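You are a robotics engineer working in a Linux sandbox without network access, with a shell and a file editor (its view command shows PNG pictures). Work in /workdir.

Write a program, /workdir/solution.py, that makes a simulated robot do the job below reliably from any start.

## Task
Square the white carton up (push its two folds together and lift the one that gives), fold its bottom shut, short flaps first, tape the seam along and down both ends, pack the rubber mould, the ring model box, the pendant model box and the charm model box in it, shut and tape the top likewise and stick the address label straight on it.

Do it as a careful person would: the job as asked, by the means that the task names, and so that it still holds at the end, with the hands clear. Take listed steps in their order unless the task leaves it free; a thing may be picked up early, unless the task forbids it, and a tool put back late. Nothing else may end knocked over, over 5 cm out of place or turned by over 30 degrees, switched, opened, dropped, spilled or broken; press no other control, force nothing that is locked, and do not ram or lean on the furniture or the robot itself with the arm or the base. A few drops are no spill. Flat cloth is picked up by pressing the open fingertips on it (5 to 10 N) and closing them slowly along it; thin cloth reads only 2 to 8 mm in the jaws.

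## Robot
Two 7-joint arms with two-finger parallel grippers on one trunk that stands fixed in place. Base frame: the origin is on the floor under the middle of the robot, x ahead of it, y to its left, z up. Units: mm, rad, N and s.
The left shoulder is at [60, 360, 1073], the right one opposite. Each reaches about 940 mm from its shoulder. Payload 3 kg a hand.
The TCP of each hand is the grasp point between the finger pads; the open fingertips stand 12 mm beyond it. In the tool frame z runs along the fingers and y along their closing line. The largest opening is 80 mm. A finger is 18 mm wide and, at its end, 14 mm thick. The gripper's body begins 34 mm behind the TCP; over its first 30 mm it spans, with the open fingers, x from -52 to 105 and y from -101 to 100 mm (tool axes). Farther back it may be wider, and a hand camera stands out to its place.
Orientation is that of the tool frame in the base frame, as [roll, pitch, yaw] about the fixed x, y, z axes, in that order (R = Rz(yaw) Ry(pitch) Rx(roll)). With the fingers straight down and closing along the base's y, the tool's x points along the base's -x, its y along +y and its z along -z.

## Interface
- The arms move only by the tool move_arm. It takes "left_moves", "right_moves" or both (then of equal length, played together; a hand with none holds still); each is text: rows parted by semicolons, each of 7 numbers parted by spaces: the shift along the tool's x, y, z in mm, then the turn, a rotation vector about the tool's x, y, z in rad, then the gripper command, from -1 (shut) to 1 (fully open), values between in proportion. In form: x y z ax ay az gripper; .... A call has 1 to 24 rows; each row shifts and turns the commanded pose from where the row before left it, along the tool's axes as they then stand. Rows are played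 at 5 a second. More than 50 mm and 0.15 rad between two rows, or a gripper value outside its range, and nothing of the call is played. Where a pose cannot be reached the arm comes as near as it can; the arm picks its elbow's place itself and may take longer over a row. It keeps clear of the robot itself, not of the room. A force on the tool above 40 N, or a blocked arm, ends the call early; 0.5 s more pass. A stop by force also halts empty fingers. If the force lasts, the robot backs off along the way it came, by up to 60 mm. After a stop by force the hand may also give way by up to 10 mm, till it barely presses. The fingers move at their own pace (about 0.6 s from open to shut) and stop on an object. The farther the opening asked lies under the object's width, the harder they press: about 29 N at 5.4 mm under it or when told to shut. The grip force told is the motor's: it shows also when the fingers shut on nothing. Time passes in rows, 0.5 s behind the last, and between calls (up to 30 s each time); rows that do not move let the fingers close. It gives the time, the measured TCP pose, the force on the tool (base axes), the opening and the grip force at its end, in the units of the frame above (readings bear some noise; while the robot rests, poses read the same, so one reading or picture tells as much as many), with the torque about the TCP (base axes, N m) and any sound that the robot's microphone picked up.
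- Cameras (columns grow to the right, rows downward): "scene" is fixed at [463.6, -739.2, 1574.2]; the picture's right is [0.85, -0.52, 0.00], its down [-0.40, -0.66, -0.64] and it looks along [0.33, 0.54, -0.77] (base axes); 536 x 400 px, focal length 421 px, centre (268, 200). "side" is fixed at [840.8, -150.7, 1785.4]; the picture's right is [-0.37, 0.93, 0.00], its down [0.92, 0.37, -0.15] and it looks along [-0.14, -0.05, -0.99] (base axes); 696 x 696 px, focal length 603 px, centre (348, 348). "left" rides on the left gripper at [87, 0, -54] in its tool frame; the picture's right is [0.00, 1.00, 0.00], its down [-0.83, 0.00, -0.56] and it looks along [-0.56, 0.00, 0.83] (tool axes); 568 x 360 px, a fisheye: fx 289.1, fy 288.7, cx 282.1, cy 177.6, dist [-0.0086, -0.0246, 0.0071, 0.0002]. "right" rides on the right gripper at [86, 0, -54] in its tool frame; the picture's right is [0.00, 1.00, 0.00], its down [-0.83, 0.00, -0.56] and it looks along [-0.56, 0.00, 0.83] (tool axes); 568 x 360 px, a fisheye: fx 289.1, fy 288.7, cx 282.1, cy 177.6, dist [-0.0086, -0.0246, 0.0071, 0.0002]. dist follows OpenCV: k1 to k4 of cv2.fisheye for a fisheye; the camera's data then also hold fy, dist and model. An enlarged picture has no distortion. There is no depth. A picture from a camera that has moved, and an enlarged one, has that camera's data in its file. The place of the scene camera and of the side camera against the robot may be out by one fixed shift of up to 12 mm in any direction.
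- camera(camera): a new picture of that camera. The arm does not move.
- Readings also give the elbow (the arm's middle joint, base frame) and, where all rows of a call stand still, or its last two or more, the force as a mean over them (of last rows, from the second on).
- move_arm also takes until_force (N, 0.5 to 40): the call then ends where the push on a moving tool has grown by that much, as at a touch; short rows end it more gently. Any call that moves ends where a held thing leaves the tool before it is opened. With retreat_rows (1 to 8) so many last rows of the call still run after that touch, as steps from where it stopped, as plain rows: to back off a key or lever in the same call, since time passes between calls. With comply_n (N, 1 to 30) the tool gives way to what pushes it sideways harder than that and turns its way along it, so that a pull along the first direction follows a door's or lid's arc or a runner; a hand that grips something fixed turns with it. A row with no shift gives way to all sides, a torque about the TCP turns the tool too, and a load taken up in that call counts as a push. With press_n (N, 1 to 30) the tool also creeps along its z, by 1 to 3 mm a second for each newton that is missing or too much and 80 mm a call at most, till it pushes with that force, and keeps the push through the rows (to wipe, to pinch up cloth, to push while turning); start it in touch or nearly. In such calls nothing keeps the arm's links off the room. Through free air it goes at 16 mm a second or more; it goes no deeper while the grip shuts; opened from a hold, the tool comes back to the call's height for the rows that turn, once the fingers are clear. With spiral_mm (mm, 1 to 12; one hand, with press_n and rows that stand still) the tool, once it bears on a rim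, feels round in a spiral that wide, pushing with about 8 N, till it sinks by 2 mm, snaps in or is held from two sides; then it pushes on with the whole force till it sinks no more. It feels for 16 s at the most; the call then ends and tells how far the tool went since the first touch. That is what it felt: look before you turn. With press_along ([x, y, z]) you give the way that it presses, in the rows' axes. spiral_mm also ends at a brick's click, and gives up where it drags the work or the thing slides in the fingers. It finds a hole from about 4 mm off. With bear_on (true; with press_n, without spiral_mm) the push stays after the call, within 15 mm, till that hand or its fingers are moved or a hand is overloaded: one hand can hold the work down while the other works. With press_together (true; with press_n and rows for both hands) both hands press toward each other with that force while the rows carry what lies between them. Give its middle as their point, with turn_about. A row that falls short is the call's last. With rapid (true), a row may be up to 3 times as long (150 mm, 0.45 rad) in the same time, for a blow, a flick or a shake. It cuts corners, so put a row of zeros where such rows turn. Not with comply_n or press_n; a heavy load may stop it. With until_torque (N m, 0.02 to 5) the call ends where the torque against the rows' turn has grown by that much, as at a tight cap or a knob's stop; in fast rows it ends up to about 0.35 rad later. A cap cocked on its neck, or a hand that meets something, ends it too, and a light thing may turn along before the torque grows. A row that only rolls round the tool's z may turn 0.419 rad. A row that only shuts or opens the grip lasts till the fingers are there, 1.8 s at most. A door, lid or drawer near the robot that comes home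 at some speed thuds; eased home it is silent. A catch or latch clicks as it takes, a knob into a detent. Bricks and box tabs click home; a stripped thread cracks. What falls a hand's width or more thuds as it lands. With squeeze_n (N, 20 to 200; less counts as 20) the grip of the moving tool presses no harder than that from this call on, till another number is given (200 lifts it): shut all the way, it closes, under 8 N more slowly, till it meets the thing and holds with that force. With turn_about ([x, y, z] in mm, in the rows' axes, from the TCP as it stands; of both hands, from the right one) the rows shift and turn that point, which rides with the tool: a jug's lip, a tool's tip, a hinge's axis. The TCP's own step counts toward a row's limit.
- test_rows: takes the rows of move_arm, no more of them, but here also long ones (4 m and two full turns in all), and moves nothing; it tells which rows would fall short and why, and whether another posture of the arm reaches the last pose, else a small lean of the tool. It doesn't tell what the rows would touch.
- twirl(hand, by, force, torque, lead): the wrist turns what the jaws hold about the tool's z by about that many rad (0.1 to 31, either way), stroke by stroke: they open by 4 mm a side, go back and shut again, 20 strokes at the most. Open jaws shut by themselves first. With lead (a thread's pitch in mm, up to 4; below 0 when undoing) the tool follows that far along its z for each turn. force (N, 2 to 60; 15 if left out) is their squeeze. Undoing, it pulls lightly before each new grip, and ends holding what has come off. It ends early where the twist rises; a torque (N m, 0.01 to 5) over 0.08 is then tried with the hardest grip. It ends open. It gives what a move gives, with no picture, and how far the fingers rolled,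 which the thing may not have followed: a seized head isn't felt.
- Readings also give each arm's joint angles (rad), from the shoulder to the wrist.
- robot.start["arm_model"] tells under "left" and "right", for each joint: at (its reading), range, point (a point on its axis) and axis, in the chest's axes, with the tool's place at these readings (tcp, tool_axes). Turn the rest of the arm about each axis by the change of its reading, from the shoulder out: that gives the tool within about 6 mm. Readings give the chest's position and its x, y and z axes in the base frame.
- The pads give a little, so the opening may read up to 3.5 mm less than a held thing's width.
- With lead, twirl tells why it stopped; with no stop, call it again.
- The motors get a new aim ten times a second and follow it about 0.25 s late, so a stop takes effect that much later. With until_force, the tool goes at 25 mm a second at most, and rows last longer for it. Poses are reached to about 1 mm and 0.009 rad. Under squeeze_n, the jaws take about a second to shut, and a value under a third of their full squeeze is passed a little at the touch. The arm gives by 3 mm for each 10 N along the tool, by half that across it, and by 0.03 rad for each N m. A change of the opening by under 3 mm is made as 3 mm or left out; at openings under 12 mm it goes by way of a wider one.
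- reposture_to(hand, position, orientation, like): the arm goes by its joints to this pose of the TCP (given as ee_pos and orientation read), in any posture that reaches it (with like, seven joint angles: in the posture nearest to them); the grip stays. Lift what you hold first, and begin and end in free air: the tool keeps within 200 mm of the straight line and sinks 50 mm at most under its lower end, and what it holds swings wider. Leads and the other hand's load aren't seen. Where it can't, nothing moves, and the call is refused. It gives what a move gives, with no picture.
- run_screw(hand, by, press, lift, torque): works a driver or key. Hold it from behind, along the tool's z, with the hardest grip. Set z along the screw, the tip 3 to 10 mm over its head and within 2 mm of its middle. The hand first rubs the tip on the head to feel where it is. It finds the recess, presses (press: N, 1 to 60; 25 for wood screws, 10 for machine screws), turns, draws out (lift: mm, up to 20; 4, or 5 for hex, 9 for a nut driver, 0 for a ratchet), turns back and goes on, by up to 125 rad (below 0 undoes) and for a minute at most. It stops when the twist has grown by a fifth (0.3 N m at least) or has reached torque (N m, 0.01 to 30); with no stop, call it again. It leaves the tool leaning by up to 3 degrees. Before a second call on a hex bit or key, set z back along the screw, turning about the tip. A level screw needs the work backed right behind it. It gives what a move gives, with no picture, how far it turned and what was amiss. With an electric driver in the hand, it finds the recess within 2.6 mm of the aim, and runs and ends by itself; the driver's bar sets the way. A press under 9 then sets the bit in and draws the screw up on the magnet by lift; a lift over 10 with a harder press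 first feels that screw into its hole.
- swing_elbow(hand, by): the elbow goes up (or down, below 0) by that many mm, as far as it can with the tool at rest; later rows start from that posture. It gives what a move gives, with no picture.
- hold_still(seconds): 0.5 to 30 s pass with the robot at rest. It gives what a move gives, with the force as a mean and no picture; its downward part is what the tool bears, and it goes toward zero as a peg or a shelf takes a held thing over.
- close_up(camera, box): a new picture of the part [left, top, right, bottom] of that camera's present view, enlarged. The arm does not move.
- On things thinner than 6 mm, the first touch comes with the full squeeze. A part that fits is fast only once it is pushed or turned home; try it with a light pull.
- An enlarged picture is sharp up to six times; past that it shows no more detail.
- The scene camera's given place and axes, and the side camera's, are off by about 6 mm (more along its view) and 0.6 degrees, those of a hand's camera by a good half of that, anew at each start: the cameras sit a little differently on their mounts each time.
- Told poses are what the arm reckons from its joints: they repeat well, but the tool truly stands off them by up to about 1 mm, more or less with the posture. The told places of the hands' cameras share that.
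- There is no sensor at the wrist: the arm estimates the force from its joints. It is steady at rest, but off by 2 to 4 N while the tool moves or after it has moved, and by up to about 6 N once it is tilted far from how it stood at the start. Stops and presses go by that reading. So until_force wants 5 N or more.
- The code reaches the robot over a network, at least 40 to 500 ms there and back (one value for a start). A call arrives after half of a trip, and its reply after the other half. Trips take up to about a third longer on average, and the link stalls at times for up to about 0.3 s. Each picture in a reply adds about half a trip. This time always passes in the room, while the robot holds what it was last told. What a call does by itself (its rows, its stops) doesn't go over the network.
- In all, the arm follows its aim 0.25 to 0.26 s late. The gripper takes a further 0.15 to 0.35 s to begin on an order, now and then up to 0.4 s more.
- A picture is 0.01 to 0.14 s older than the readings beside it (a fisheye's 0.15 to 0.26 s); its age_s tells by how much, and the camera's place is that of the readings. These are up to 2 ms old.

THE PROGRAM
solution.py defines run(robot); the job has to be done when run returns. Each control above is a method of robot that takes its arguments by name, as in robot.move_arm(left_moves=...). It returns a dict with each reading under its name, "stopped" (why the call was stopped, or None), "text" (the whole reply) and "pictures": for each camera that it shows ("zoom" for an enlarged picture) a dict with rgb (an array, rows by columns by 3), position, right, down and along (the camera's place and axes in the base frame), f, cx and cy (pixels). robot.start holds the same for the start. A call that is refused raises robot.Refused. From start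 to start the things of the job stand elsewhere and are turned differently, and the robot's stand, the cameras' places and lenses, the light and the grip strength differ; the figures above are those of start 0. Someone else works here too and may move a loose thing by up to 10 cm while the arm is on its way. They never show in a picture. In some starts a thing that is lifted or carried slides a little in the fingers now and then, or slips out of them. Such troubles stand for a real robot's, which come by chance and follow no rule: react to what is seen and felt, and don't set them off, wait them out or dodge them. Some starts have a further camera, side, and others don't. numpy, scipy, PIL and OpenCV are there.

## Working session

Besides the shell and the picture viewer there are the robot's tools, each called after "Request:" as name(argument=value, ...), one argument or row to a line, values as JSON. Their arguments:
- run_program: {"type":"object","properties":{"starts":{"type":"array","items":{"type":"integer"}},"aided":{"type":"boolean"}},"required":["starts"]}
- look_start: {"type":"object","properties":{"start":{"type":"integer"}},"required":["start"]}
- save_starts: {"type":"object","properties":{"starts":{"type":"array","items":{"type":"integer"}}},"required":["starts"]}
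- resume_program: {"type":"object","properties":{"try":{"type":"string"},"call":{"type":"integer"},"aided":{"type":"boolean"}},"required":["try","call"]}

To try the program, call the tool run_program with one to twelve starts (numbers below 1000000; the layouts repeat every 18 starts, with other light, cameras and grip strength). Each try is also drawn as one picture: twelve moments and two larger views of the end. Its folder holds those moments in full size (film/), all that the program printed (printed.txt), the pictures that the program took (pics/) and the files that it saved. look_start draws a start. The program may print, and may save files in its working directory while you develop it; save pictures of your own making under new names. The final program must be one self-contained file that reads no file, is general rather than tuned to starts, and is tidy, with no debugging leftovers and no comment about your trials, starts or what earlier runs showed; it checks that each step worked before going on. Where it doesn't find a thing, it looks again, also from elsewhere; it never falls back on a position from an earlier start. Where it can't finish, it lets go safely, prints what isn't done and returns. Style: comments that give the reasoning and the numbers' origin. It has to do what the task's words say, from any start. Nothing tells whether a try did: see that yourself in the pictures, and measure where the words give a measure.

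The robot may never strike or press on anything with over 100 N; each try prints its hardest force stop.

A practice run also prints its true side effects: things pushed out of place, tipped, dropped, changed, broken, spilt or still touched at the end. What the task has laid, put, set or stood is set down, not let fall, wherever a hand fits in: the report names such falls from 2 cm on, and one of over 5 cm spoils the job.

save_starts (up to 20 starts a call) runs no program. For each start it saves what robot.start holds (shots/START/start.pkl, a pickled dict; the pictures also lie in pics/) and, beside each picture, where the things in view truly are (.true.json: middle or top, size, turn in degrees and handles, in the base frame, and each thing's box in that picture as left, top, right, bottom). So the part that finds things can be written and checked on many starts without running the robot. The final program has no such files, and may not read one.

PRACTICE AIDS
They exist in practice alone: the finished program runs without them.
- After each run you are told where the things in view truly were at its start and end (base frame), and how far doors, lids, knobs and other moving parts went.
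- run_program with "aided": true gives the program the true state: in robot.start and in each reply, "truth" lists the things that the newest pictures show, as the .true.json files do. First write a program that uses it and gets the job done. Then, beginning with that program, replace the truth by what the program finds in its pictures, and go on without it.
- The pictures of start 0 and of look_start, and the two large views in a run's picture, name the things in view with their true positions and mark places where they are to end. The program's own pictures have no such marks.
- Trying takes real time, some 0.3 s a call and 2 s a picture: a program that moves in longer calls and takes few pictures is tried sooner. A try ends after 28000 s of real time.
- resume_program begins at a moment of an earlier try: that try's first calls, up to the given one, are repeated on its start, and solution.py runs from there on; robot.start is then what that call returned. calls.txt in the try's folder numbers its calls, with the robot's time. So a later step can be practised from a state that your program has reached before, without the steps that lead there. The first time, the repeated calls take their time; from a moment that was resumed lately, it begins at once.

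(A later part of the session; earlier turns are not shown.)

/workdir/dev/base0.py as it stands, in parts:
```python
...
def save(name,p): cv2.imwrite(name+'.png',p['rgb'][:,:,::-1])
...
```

View /workdir/tmp/e0.png

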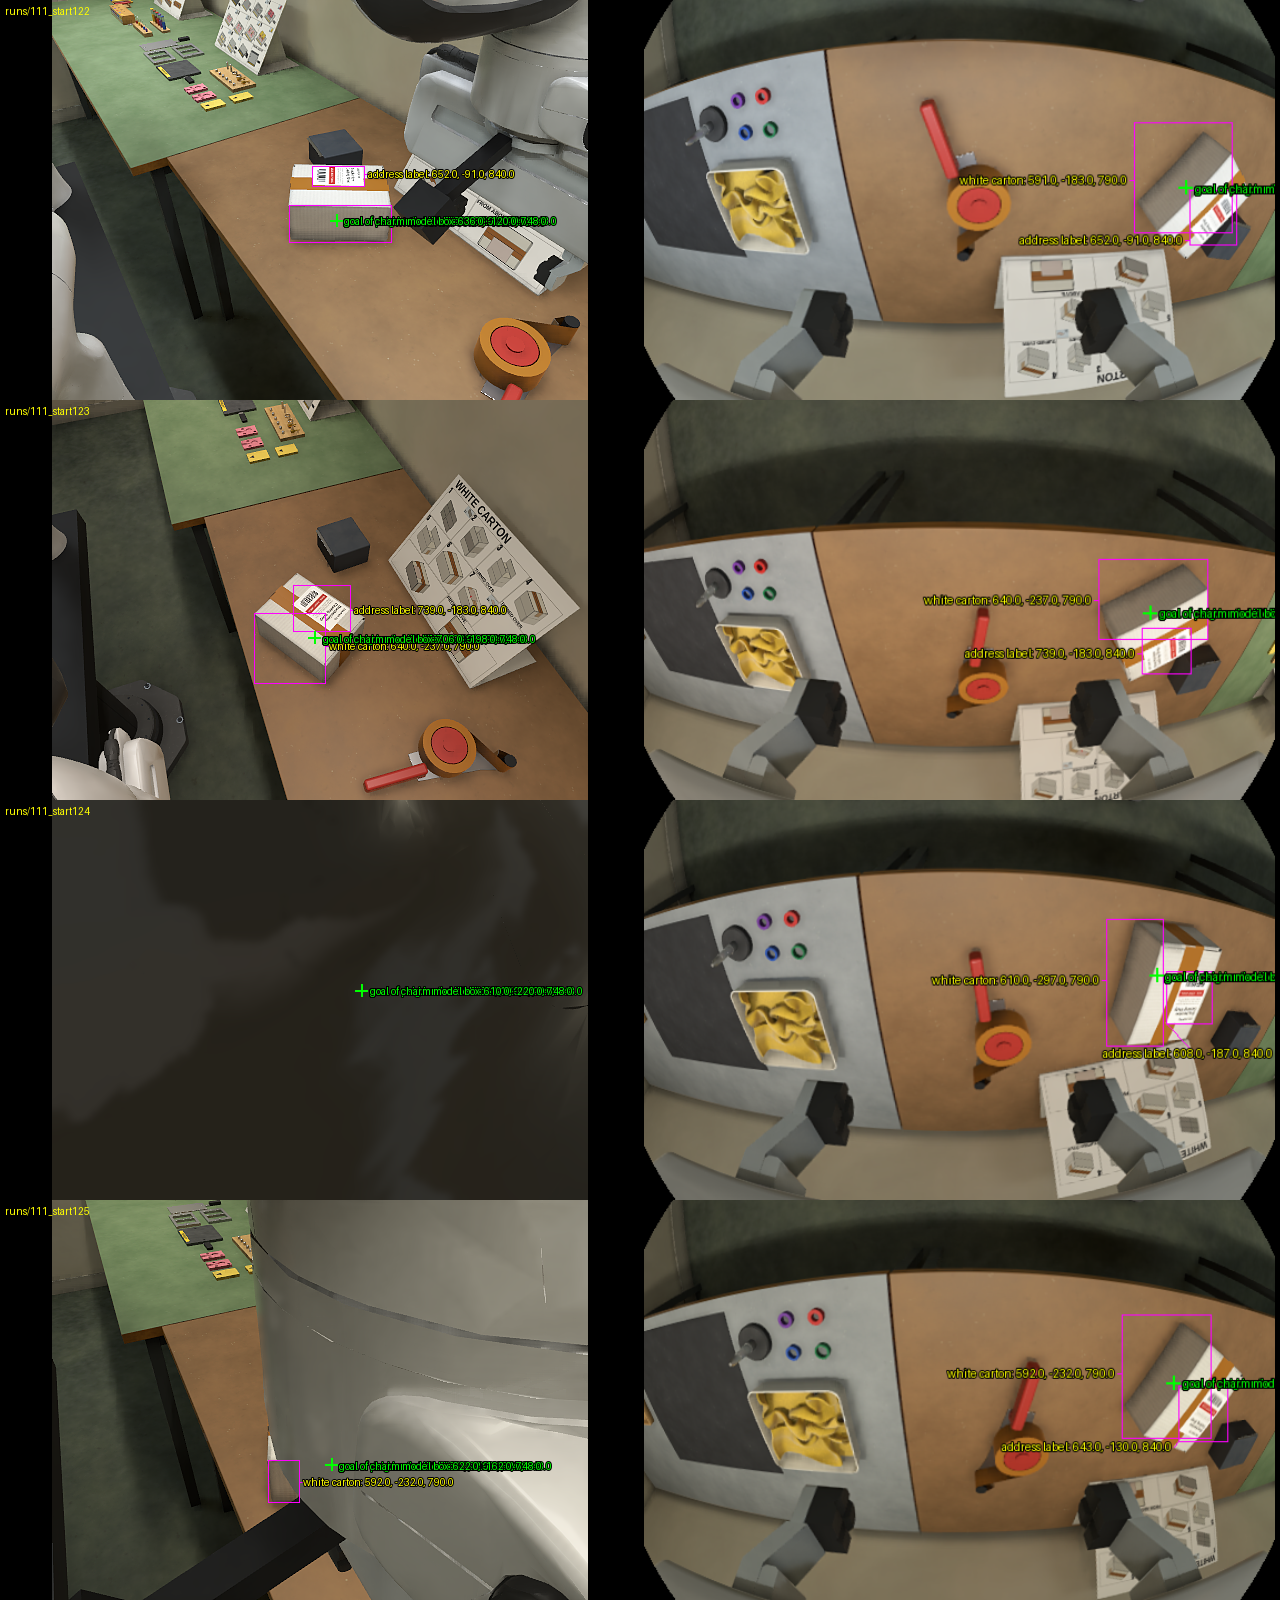

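View /workdir/tmp/e1.png

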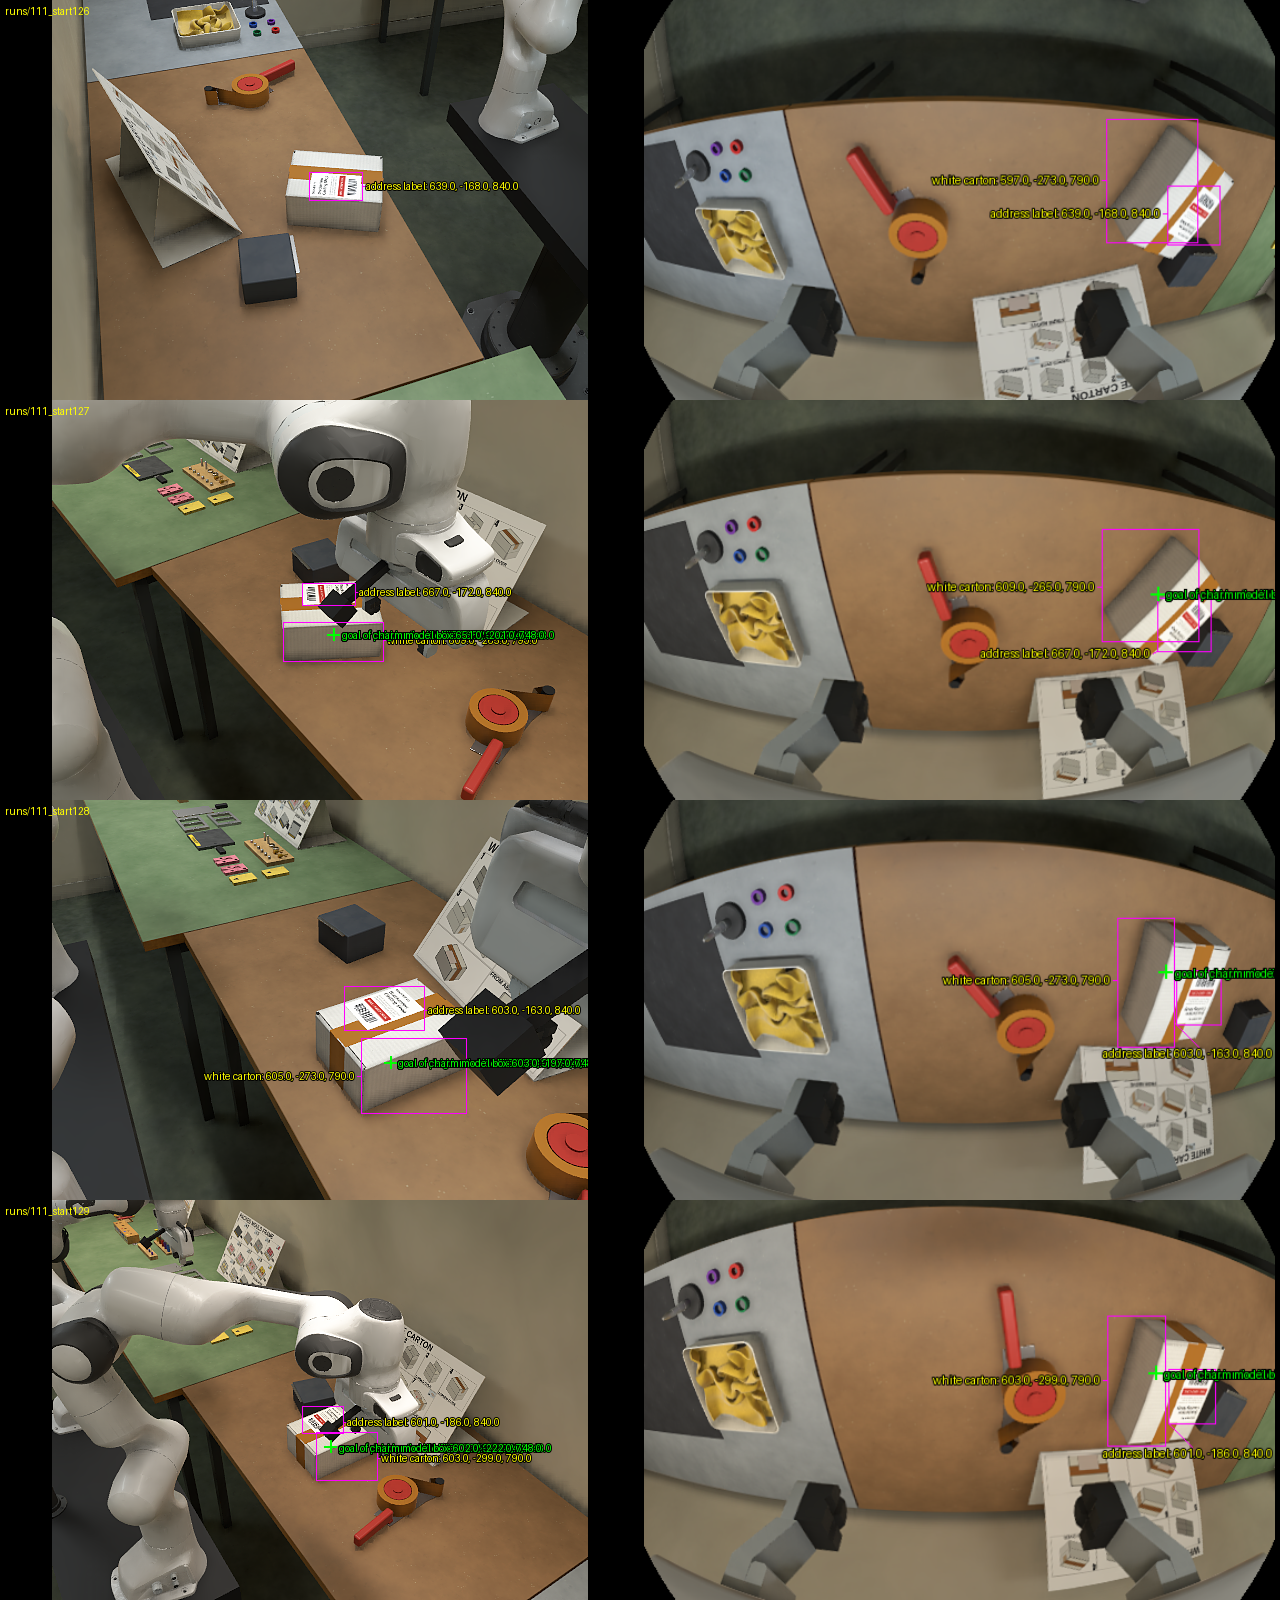

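```bash
cd /workdir && python3 - <<'P'
from PIL import Image
m=Image.new('RGB',(1280,800))
for i,r in enumerate(('111_start122','111_start126')):
    m.paste(Image.open('runs/%s/film.png'%r).convert('RGB').crop((0,200,1280,600)),(0,400*i))
m.save('tmp/m.png')
P
cat dev/inject.py | head -40
```

```text
68:run 111 (122-129, same build): 8/8 printed Done; 129 one 40N stop; slips in 123,124,126,128; pics lost in restart (film.png kept)
OOPS=5
_hop2=Rig.hop
def hop2(s,h,q):
    ok=_hop2(s,h,q); job=DBG['job']
    if ok and h in job.held and job.strips:
        if 'plan' not in DBG:
            g=np.random.default_rng(int(job.eyes.top*1e4)%9973); DBG['plan']={list(GOODS)[g.integers(4)]:g.integers(1,9),'gun':g.integers(5,12)}; print('  PLAN',DBG['plan'])
        n=job.held[h][0]
        if n in DBG['plan']:
            DBG['plan'][n]-=1
            if DBG['plan'][n]==0:
                st('  INJECT '+n,[h]); s.grip(h,80); s.go(h,s.aim[h],rest=3); s.grip(h,0); raise Trouble('injected drop of '+n)
    return ok
Rig.hop=hop2
```

View /workdir/tmp/m.png

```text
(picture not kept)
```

```bash
cd /workdir && cat src/e_eyes.py
```

```text
# ---------------------------------------------------------------- finding things

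class Thing:
    """What to look for: the colour and shape of a telling part, and the room the whole takes up."""

    def __init__(self, colour, shape, bulk=None, detail=None):
        self.colour, self.shape, self.bulk = colour, shape, shape if bulk is None else bulk
        self.detail, self.size = detail, np.ptp(shape, (0, 1))

    def locate(self, guess, pictures, rise):
        if self.detail is None:
            return locate(self.shape, guess, pictures, self.colour, rise=rise)
        return locate(np.vstack([self.shape, self.detail]), guess, pictures, None, rise=rise)


GOODS = {"rubber mould": Thing("green", brick(66, 48, 21)),
         "ring model box": Thing("red", brick(52, 52, 36)),
         "pendant model box": Thing("blue", brick(70, 48, 30)),
         "charm model box": Thing("amber", brick(60, 45, 30))}
CORE = spot(121, 26.5, 55)      # of the gun's roll
# The flat carton lies on its left part only. The gun is known by its handle (x toward its
# roll), the feeder by the label on it (x away from the label's free end).
THINGS = {"carton": Thing("white", boxes((-178, 30, -122, 122, 6, 7), (-80, 178, -123, 123, 11, 12),
                                          (-180, 180, -47, 47, 6, 8))),
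          "gun": Thing("red", boxes((-64, 64, -10.5, 10.5, 14, 44)),
                       boxes((-66, 70, -12, 12, 0, 46), (66, 178, -30, 82, 0, 59), (150, 242, -48, 25, 0, 59)),
                       CORE @ disc(35.7)),
          "feeder": Thing("white", boxes((-57, 57, -38, 38, 74.5, 75)),
                          boxes((-33, 86, -61, 61, 0, 76), (-57, -33, -38, 38, 70, 76))),
          **GOODS}
# How things may come to rest after a fall: the goods on any face, the gun on its edge or upside down.
RESTS = {name: [Thing(thing.colour, brick(*np.delete(thing.size, up), thing.size[up])) for up in (2, 0, 1)]
         for name, thing in GOODS.items()}
EDGEWAYS = Pose(vec(0, 29, 18), turn(Y, -6.5) @ turn(X, 90))
RESTS["gun"] = [THINGS["gun"], Thing("red", EDGEWAYS @ (brick(128, 21, 32) + 13 * Z), EDGEWAYS @ THINGS["gun"].bulk),
                Thing("red", boxes((-64, 46, -10.5, 10.5, 14, 44)), Pose(58 * Z, turn(X, 180)) @ THINGS["gun"].bulk)]
UNDERSIDE = boxes((105, 137, -70, -45, 50, 58))     # where the roll shows beside the plate of a gun upside down
LEAFLET = Pose(0 * Z, turn(Y, 30)) @ boxes((0, 3, -210, 210, 0, 300))      # an A3 sheet, leaning back
CAMERA = vec(86.5, 0, -54)      # in the tool frame; it looks 34 degrees past the fingers' direction
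# Camera x, y, heading and angle from the vertical. They cover the arms' common reach, and their
# headings differ widely so that they also show how the cameras are mounted.
SURVEY = {"left": ((430, 250, 0, 25), (460, -60, 60, 30), (480, 0, -15, 18), (600, 420, -80, 45)),
          "right": ((500, -240, 10, 22), (600, -200, -75, 35), (430, -520, 0, 25), (600, -580, 80, 45))}


def viewpoint(place, yaw, angle):
    R = lean(turn(Z, yaw) @ X, angle - 34)
    return Pose(place - R @ CAMERA, R)


def carton_shape(lower, upper, skew=90):
    """The opened carton: how far in the flaps of each end are, and the angle between its walls.

    The flaps are listed as far, left, near, right. Shut ones join, as tape hides their seam.
    """
    parts = []
    sides = 2 * [(LENGTH / 2, WIDTH / 2, SHORT_CREASE), (WIDTH / 2, LENGTH / 2, LONG_CREASE)]
    for k, (out, half, height) in enumerate(sides):
        side = spot(0, 0, 0, 90 * k)
        parts.append(side @ boxes((out, out + BOARD, -half, half, -height, height)))
        for end, angle in ((-1, lower[k]), (1, upper[k])):
            crease = side @ Pose(vec(out + BOARD / 2, 0, height), turn(Y, -angle))
            parts.append(crease @ brick(BOARD, 2 * half - 4, FLAP + (angle == 90)) * (1, 1, end))
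    return np.vstack(parts) @ np.array([X, vec(cos(skew), sin(skew), 0), Z])


class Eyes:
    """The hand cameras and what they have found; keeps the rig's picture of the room up to date."""

    def __init__(self, rig):
        self.rig = rig
        self.mounts, self.bench_colour, self.places, self.heights = {}, {}, {}, {}
        self.things, self.rounds = dict(THINGS), dict.fromkeys(HANDS, 0)
        self.lifted = set()                             # the things that may have fallen over
        self.top = self.front = self.right = self.left = None
        self.lower = self.upper = self.skew = None      # of the carton, once it is opened

    def shoot(self, hand):
        rig = self.rig
        picture = Picture(rig.robot.camera(camera=hand)["pictures"][hand], hand)
        jaw = rig.opening(hand) / 2
        finger = boxes((-11, 11, jaw - 2, jaw + 19, -34, 13), (-14, 16, jaw - 3, jaw + 35, -34, -12),
                       (-30, 33, 0, 100, -45, -31))
        picture.hide(rig.pose(hand) @ np.vstack([finger, finger * (1, -1, 1)]))
        if rig.load[hand] is not None:
            picture.hide(rig.pose(hand) @ (1.15 * rig.load[hand][None, :, :3]))
        picture.hide(np.array([ball[:3] + 0.9 * ball[3] * (2 * CORNERS - 1) @ picture.pose.R.T
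                               for ball in rig.other_arm(hand)[0]
                               if (picture.pose.inverse() @ ball[:3])[2] > ball[3]]).reshape(-1, 8, 3))
        if self.mounts:
            picture.pose = picture.told @ self.mounts[hand]
            picture.sort_colours(self.bench_colour[hand])
        return picture

    def look(self, hand, target, yaw, distance=360, angle=35):
        """A picture of a point, from as near that heading as the arm comes with ease."""
        views = []
        for aside in (0, -20, 20, -45, 45, -75, 75):
            for slant in (angle, angle - 15, angle + 10):
                ray = turn(Z, yaw + aside) @ vec(sin(slant), 0, -cos(slant))
                # The fingers hide the far side of the picture, so the camera aims beyond the point.
                views.append([viewpoint(target - distance * ray, yaw + aside, slant + 8)])
        self.rig.travel(hand, *views)
        return self.shoot(hand)

    def look_round(self, hand):
        """Pictures of that hand's half of the bench, from other places each time."""
        dx, dy, turned = ((0, 0, 0), (-30, 40, 10), (-30, -40, -10))[self.rounds[hand] % 3]
        self.rounds[hand] += 1
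        self.rig.park(OTHER[hand])
        pictures = []
        for x, y, yaw, angle in SURVEY[hand]:
            self.rig.travel(hand, [viewpoint(vec(x + dx, y + dy, 1180), yaw + turned, angle)])
            pictures.append(self.shoot(hand))
        return pictures

    def survey(self):
        """Calibrates the cameras and finds the bench and all on it."""
        rig = self.rig
        lowest = min(rig.pose(hand).p[2] for hand in HANDS)
        rig.room["bench"] = boxes((200, 2000, -1500, 1500, 0, min(lowest, 980) - 40))
        pictures = self.look_round("left") + self.look_round("right")
        details = shared_details(pictures, lowest - 270)
        self.mounts, points = calibrate(pictures, *details)
        for hand in HANDS:
            pixels = np.vstack([p.rgb[p.seen > 0.99] for p in pictures if p.hand == hand]).astype(float)
            self.bench_colour[hand] = np.median(pixels[pixels[:, 0] > 1.4 * pixels[:, 2]], axis=0)
        for picture in pictures:
            picture.pose = picture.told @ self.mounts[picture.hand]
            picture.sort_colours(self.bench_colour[picture.hand])
        # The lowest dense layer of details is the flat carton; each thing found then tells the height better.
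        z = points[:, 2]
        self.top = z[np.mean(np.abs(z - z[:, None]) < 6, axis=1) > 0.08].min() - 5
        self.furnish(pictures, points, rise=8)
        seen = self.top - 1

        probes = [Pose(p, lean(X, 0)) for p in self.free_spots(vec(500, -400, 0), 50)]
        room = clearance(carried(*stacked(probes), OPEN_HAND), rig.obstacles("bench"))
        rig.travel("right", *[[probes[i] + 50 * Z, probes[i]] for i in np.flatnonzero(room > 20)[:30]])
        self.top = rig.touch("right", -75 * Z).p[2] - TIP - 0.5
        rig.shift("right", 120 * Z)
        self.mounts, points = calibrate(pictures, *details, rise=self.top - seen)
        for picture in pictures:
            picture.pose = picture.told @ self.mounts[picture.hand]
        self.furnish(pictures, points)

    def furnish(self, pictures, points, rise=0):
        cells = plan(self.top, 2)
        bench = shown(pictures, cells, "bench") > 0.5
        self.front = cells[stretch(bench.sum(1), 0.3)[0], 0, 0]
        self.right, self.left = cells[0, stretch(bench.sum(0), 0.3), 1]
        # The benches on either side are not mapped; the arms keep above and off them.
        self.rig.room["bench"] = boxes((self.front, 2000, -1500, 1500, 0, self.top))
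        self.rig.room["neighbours"] = boxes(*[
            (self.front + back, 2000, edge + side * aside, side * 1500, 0, self.top + height)
            for edge, side in ((self.left, 1), (self.right, -1))
            for back, aside, height in ((0, 30, 45), (300, 100, 280))])
        for name in THINGS:
            if not self.recognise(name, pictures, rise):
                raise Trouble("the %s was not found" % name)
            if rise:
                self.top = np.median(list(self.heights.values()))
        self.find_leaflet(pictures, points)

    def find_leaflet(self, pictures, points):
        """Its print gives many details in one leaning plane; its outline then gives its ends."""
        points = points[(points[:, 1] < self.left) & (points[:, 1] > self.right) & (points[:, 0] > self.front)]
        points = points[distances(points, self.rig.obstacles("leaflet")) > 15]
        votes = []
        for yaw in range(-45, 46):
            local = spot(0, 0, self.top, yaw).inverse() @ points
            foot = local[:, 0] - local[:, 2] * sin(30) / cos(30)
            for x in foot[::len(foot) // 40 + 1]:
                along = local[np.abs(foot - x) < 4, 1]
                votes.append((len(along), x, np.percentile(along, [5, 95]).mean(), yaw))
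        if votes:
            _, x, y, yaw = max(votes)
            guess = spot(0, 0, self.top, yaw) @ spot(x, y, 0)
            self.rig.room["leaflet"] = locate(LEAFLET, guess, pictures, "white", 40)[0] @ LEAFLET

    def recognise(self, name, pictures, rise=2):
        """Finds a thing in these pictures, where it was or else anywhere; gives its pose or None."""
        if name == "carton" and self.skew:
            return self.measure_carton(pictures)
        known, rig = self.things[name], self.rig

        def guesses():
            if name in self.places:
                yield known, spot(*self.places[name].p[:2], self.top, self.places[name].yaw)
            others = np.reshape(rig.obstacles(name, "bench", "neighbours"), (-1, 8, 3))
            rest = [picture.without(others) for picture in pictures]
            for thing in RESTS[name] if name in self.lifted else [known]:
                for guess in search(thing.shape, rest, thing.colour, self.top, rig.obstacles(name)):
                    yield thing, self.facing(name, guess, pictures)
                    if name in GOODS:
                        yield thing, guess @ spot(0, 0, 0, 70)

        def fits():
            for thing, guess in guesses():
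                pose, share = thing.locate(guess, pictures, rise)
                # The label's red band is too narrow to tell its ends apart before the fit.
                yield (thing, self.facing(name, pose, pictures) if name == "feeder" else pose), share

        found = best_fit(fits(), 0.6)
        if found:
            self.things[name], place = found
            self.heights[name] = place.p[2]
            # The cameras' places are least sure along their view, so that is the way to the bench.
            view = np.mean([unit(place.p - picture.pose.p) for picture in pictures], axis=0)
            return self.place(name, place + view * (self.top - place.p[2]) / view[2])

    def place(self, name, pose):
        opened = name == "carton" and self.skew
        bulk = carton_shape(self.lower, self.upper, self.skew) if opened else self.things[name].bulk
        self.places[name], self.rig.room[name] = pose, pose @ bulk
        return pose

    def measure_carton(self, pictures):
        """Fits the opened carton's pose, skew and upper flaps, from where it was or near there."""
        was = self.places["carton"]

        def pose(numbers):
            return Pose(was.p + vec(*numbers[:2], 0), turn(Z, numbers[2]) @ was.R)

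        def model(numbers):
            return pose(numbers) @ carton_shape(self.lower, numbers[4:], numbers[3])

        def fits():
            spread = vec(14, 14, 4, 6, *np.where(self.upper == 90, 0, 14))
            shifts = np.mgrid[-90:91:45, -90:91:45, -24:25:24].reshape(3, -1).T
            for shift in shifts[np.argsort(norm(shifts / spread[:3]))[:35]]:
                numbers, share = fit(model, vec(*shift, self.skew, *self.upper), spread, pictures)
                # One edge may pass for another, so a fit far from where it was has to be the better.
                yield numbers, share - 0.12 * (norm(numbers[:2]) > 25)

        numbers = best_fit(fits(), 0.65)
        if numbers is not None:
            self.skew, self.upper = numbers[3], numbers[4:]
            return self.place("carton", pose(numbers))

    def flap(self, k, pictures):
        """The angle of an upper flap. A fit only tries angles near the expected one; this tries all."""
        def support(angle):
            upper = np.where(np.arange(4) == k, angle, self.upper)
            shape = self.places["carton"] @ carton_shape(self.lower, upper, self.skew)
            return sum((picture.edges(shape, None, 2)[2].max(1) - 0.6).sum() for picture in pictures)

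        # A flap in view adds about 50 at its true angle.
        best = max(range(-8, 91, 4), key=support)
        if support(best) > support(self.upper[k]) + 25:
            self.expect(k, best)
        return self.upper[k]

    def expect(self, flaps, angles):
        """Takes it that some upper flaps now stand at such angles."""
        self.upper = self.upper.copy()
        self.upper[flaps] = angles
        self.place("carton", self.places["carton"])

    def taped(self, end, picture):
        """Whether tape runs along half the seam and some 45 mm down that end (1: far, -1: near).

        Tape has over three times as much red to its blue as the card beside it. On the lid the
        glare of a lamp may bleach half of it.
        """
        lid = np.linspace(vec(5 * end, 0, LID), vec(100 * end, 0, LID), 12)
        wall = np.linspace(vec(OUTER[0] * end, 0, LID - 10), vec(OUTER[0] * end, 0, LID - 48), 12)
        points = np.vstack([lid, wall]) + vec(0, -45, 45)[:, None, None] * Y
        warmth = sample(picture.shade, picture.project(self.places["carton"] @ points)) @ vec(0, 1, -1) / 1.5
        on_lid, on_wall = (warmth[0] - warmth[1:].mean(0)).reshape(2, -1)
        return np.mean(on_lid > 0.2) > 0.4 and np.mean(on_wall > 0.35) > 0.8

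    def sees_packed(self, name):
        """Looks down into the open carton for one of the goods; a quarter of its top will do."""
        carton = self.places["carton"]
        picture = self.look("right", carton.p, carton.yaw, 380, 5)
        inside = np.insert(np.dstack(np.mgrid[-100:101:2, -72:73:2]), 2, 0, axis=2)
        return 4 * shown([picture], carton @ inside, GOODS[name].colour).sum() > 650

    @staticmethod
    def facing(name, guess, pictures):
        """Settles which way round an oblong lies."""
        def evidence(pose):
            if name == "gun":
                roll = np.vstack([boxes((100, 145, 5, 45, 50, 58)), UNDERSIDE])
                return shown(pictures, pose @ roll, "red", "amber").mean()
            if name == "feeder":
                return shown(pictures, pose @ boxes((-17, -10, -28, 28, 74, 75)), "red").mean()
            return pose.R[:, 0] @ vec(0.3, -1, 0)

        return max(guess, guess @ spot(0, 0, 0, 180), key=evidence)

    def find(self, name, hand, pictures):
        """Like recognise, but looks again, and then from all round, if the thing isn't seen."""
        place = self.recognise(name, pictures) if pictures else None
        for yaw, angle in ((0, 25), (-90 * SIDE[hand], 15)):
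            if not place and name in self.places:
                place = self.recognise(name, [self.look(hand, self.places[name].p, yaw, 420, angle)])
        for each in (hand, OTHER[hand]):
            place = place or self.recognise(name, self.look_round(each))
        if not place:
            raise Trouble("the %s was not found" % name)
        return place

    def find_face(self, name, hand):
        """On which face one of the goods has come to rest; from one side, two of them may look alike."""
        place = self.places[name]
        pictures = [self.look(hand, place.p, yaw, 320, angle) for yaw, angle in ((0, 5), (-60, 35))]
        self.things[name], pose, _ = max(((thing, *thing.locate(place @ spot(0, 0, 0, yaw), pictures, 2))
                                          for thing in RESTS[name] for yaw in (0, 90)), key=lambda each: each[2])
        self.place(name, spot(*pose.p[:2], self.top, pose.yaw))
        self.lifted.discard(name)

    def free_spots(self, near, margin, swept=()):
        """Points well within the bench's edges with so much room round them, the nearest first."""
        points = plan(self.top, 16).reshape(-1, 3)
        x, y = points.T[:2]
        points = points[np.min([x - self.front, y - self.right, self.left - y], axis=0) > min(margin, 55)]
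        room = distances(points, self.rig.obstacles("bench"))
        for ball in swept:
            if ball[2] - ball[3] < self.top + 50:
                room = np.minimum(room, norm(points[:, :2] - ball[:2]) - ball[3])
        return sorted(points[room > margin], key=lambda p: norm((p - near)[:2]))
```

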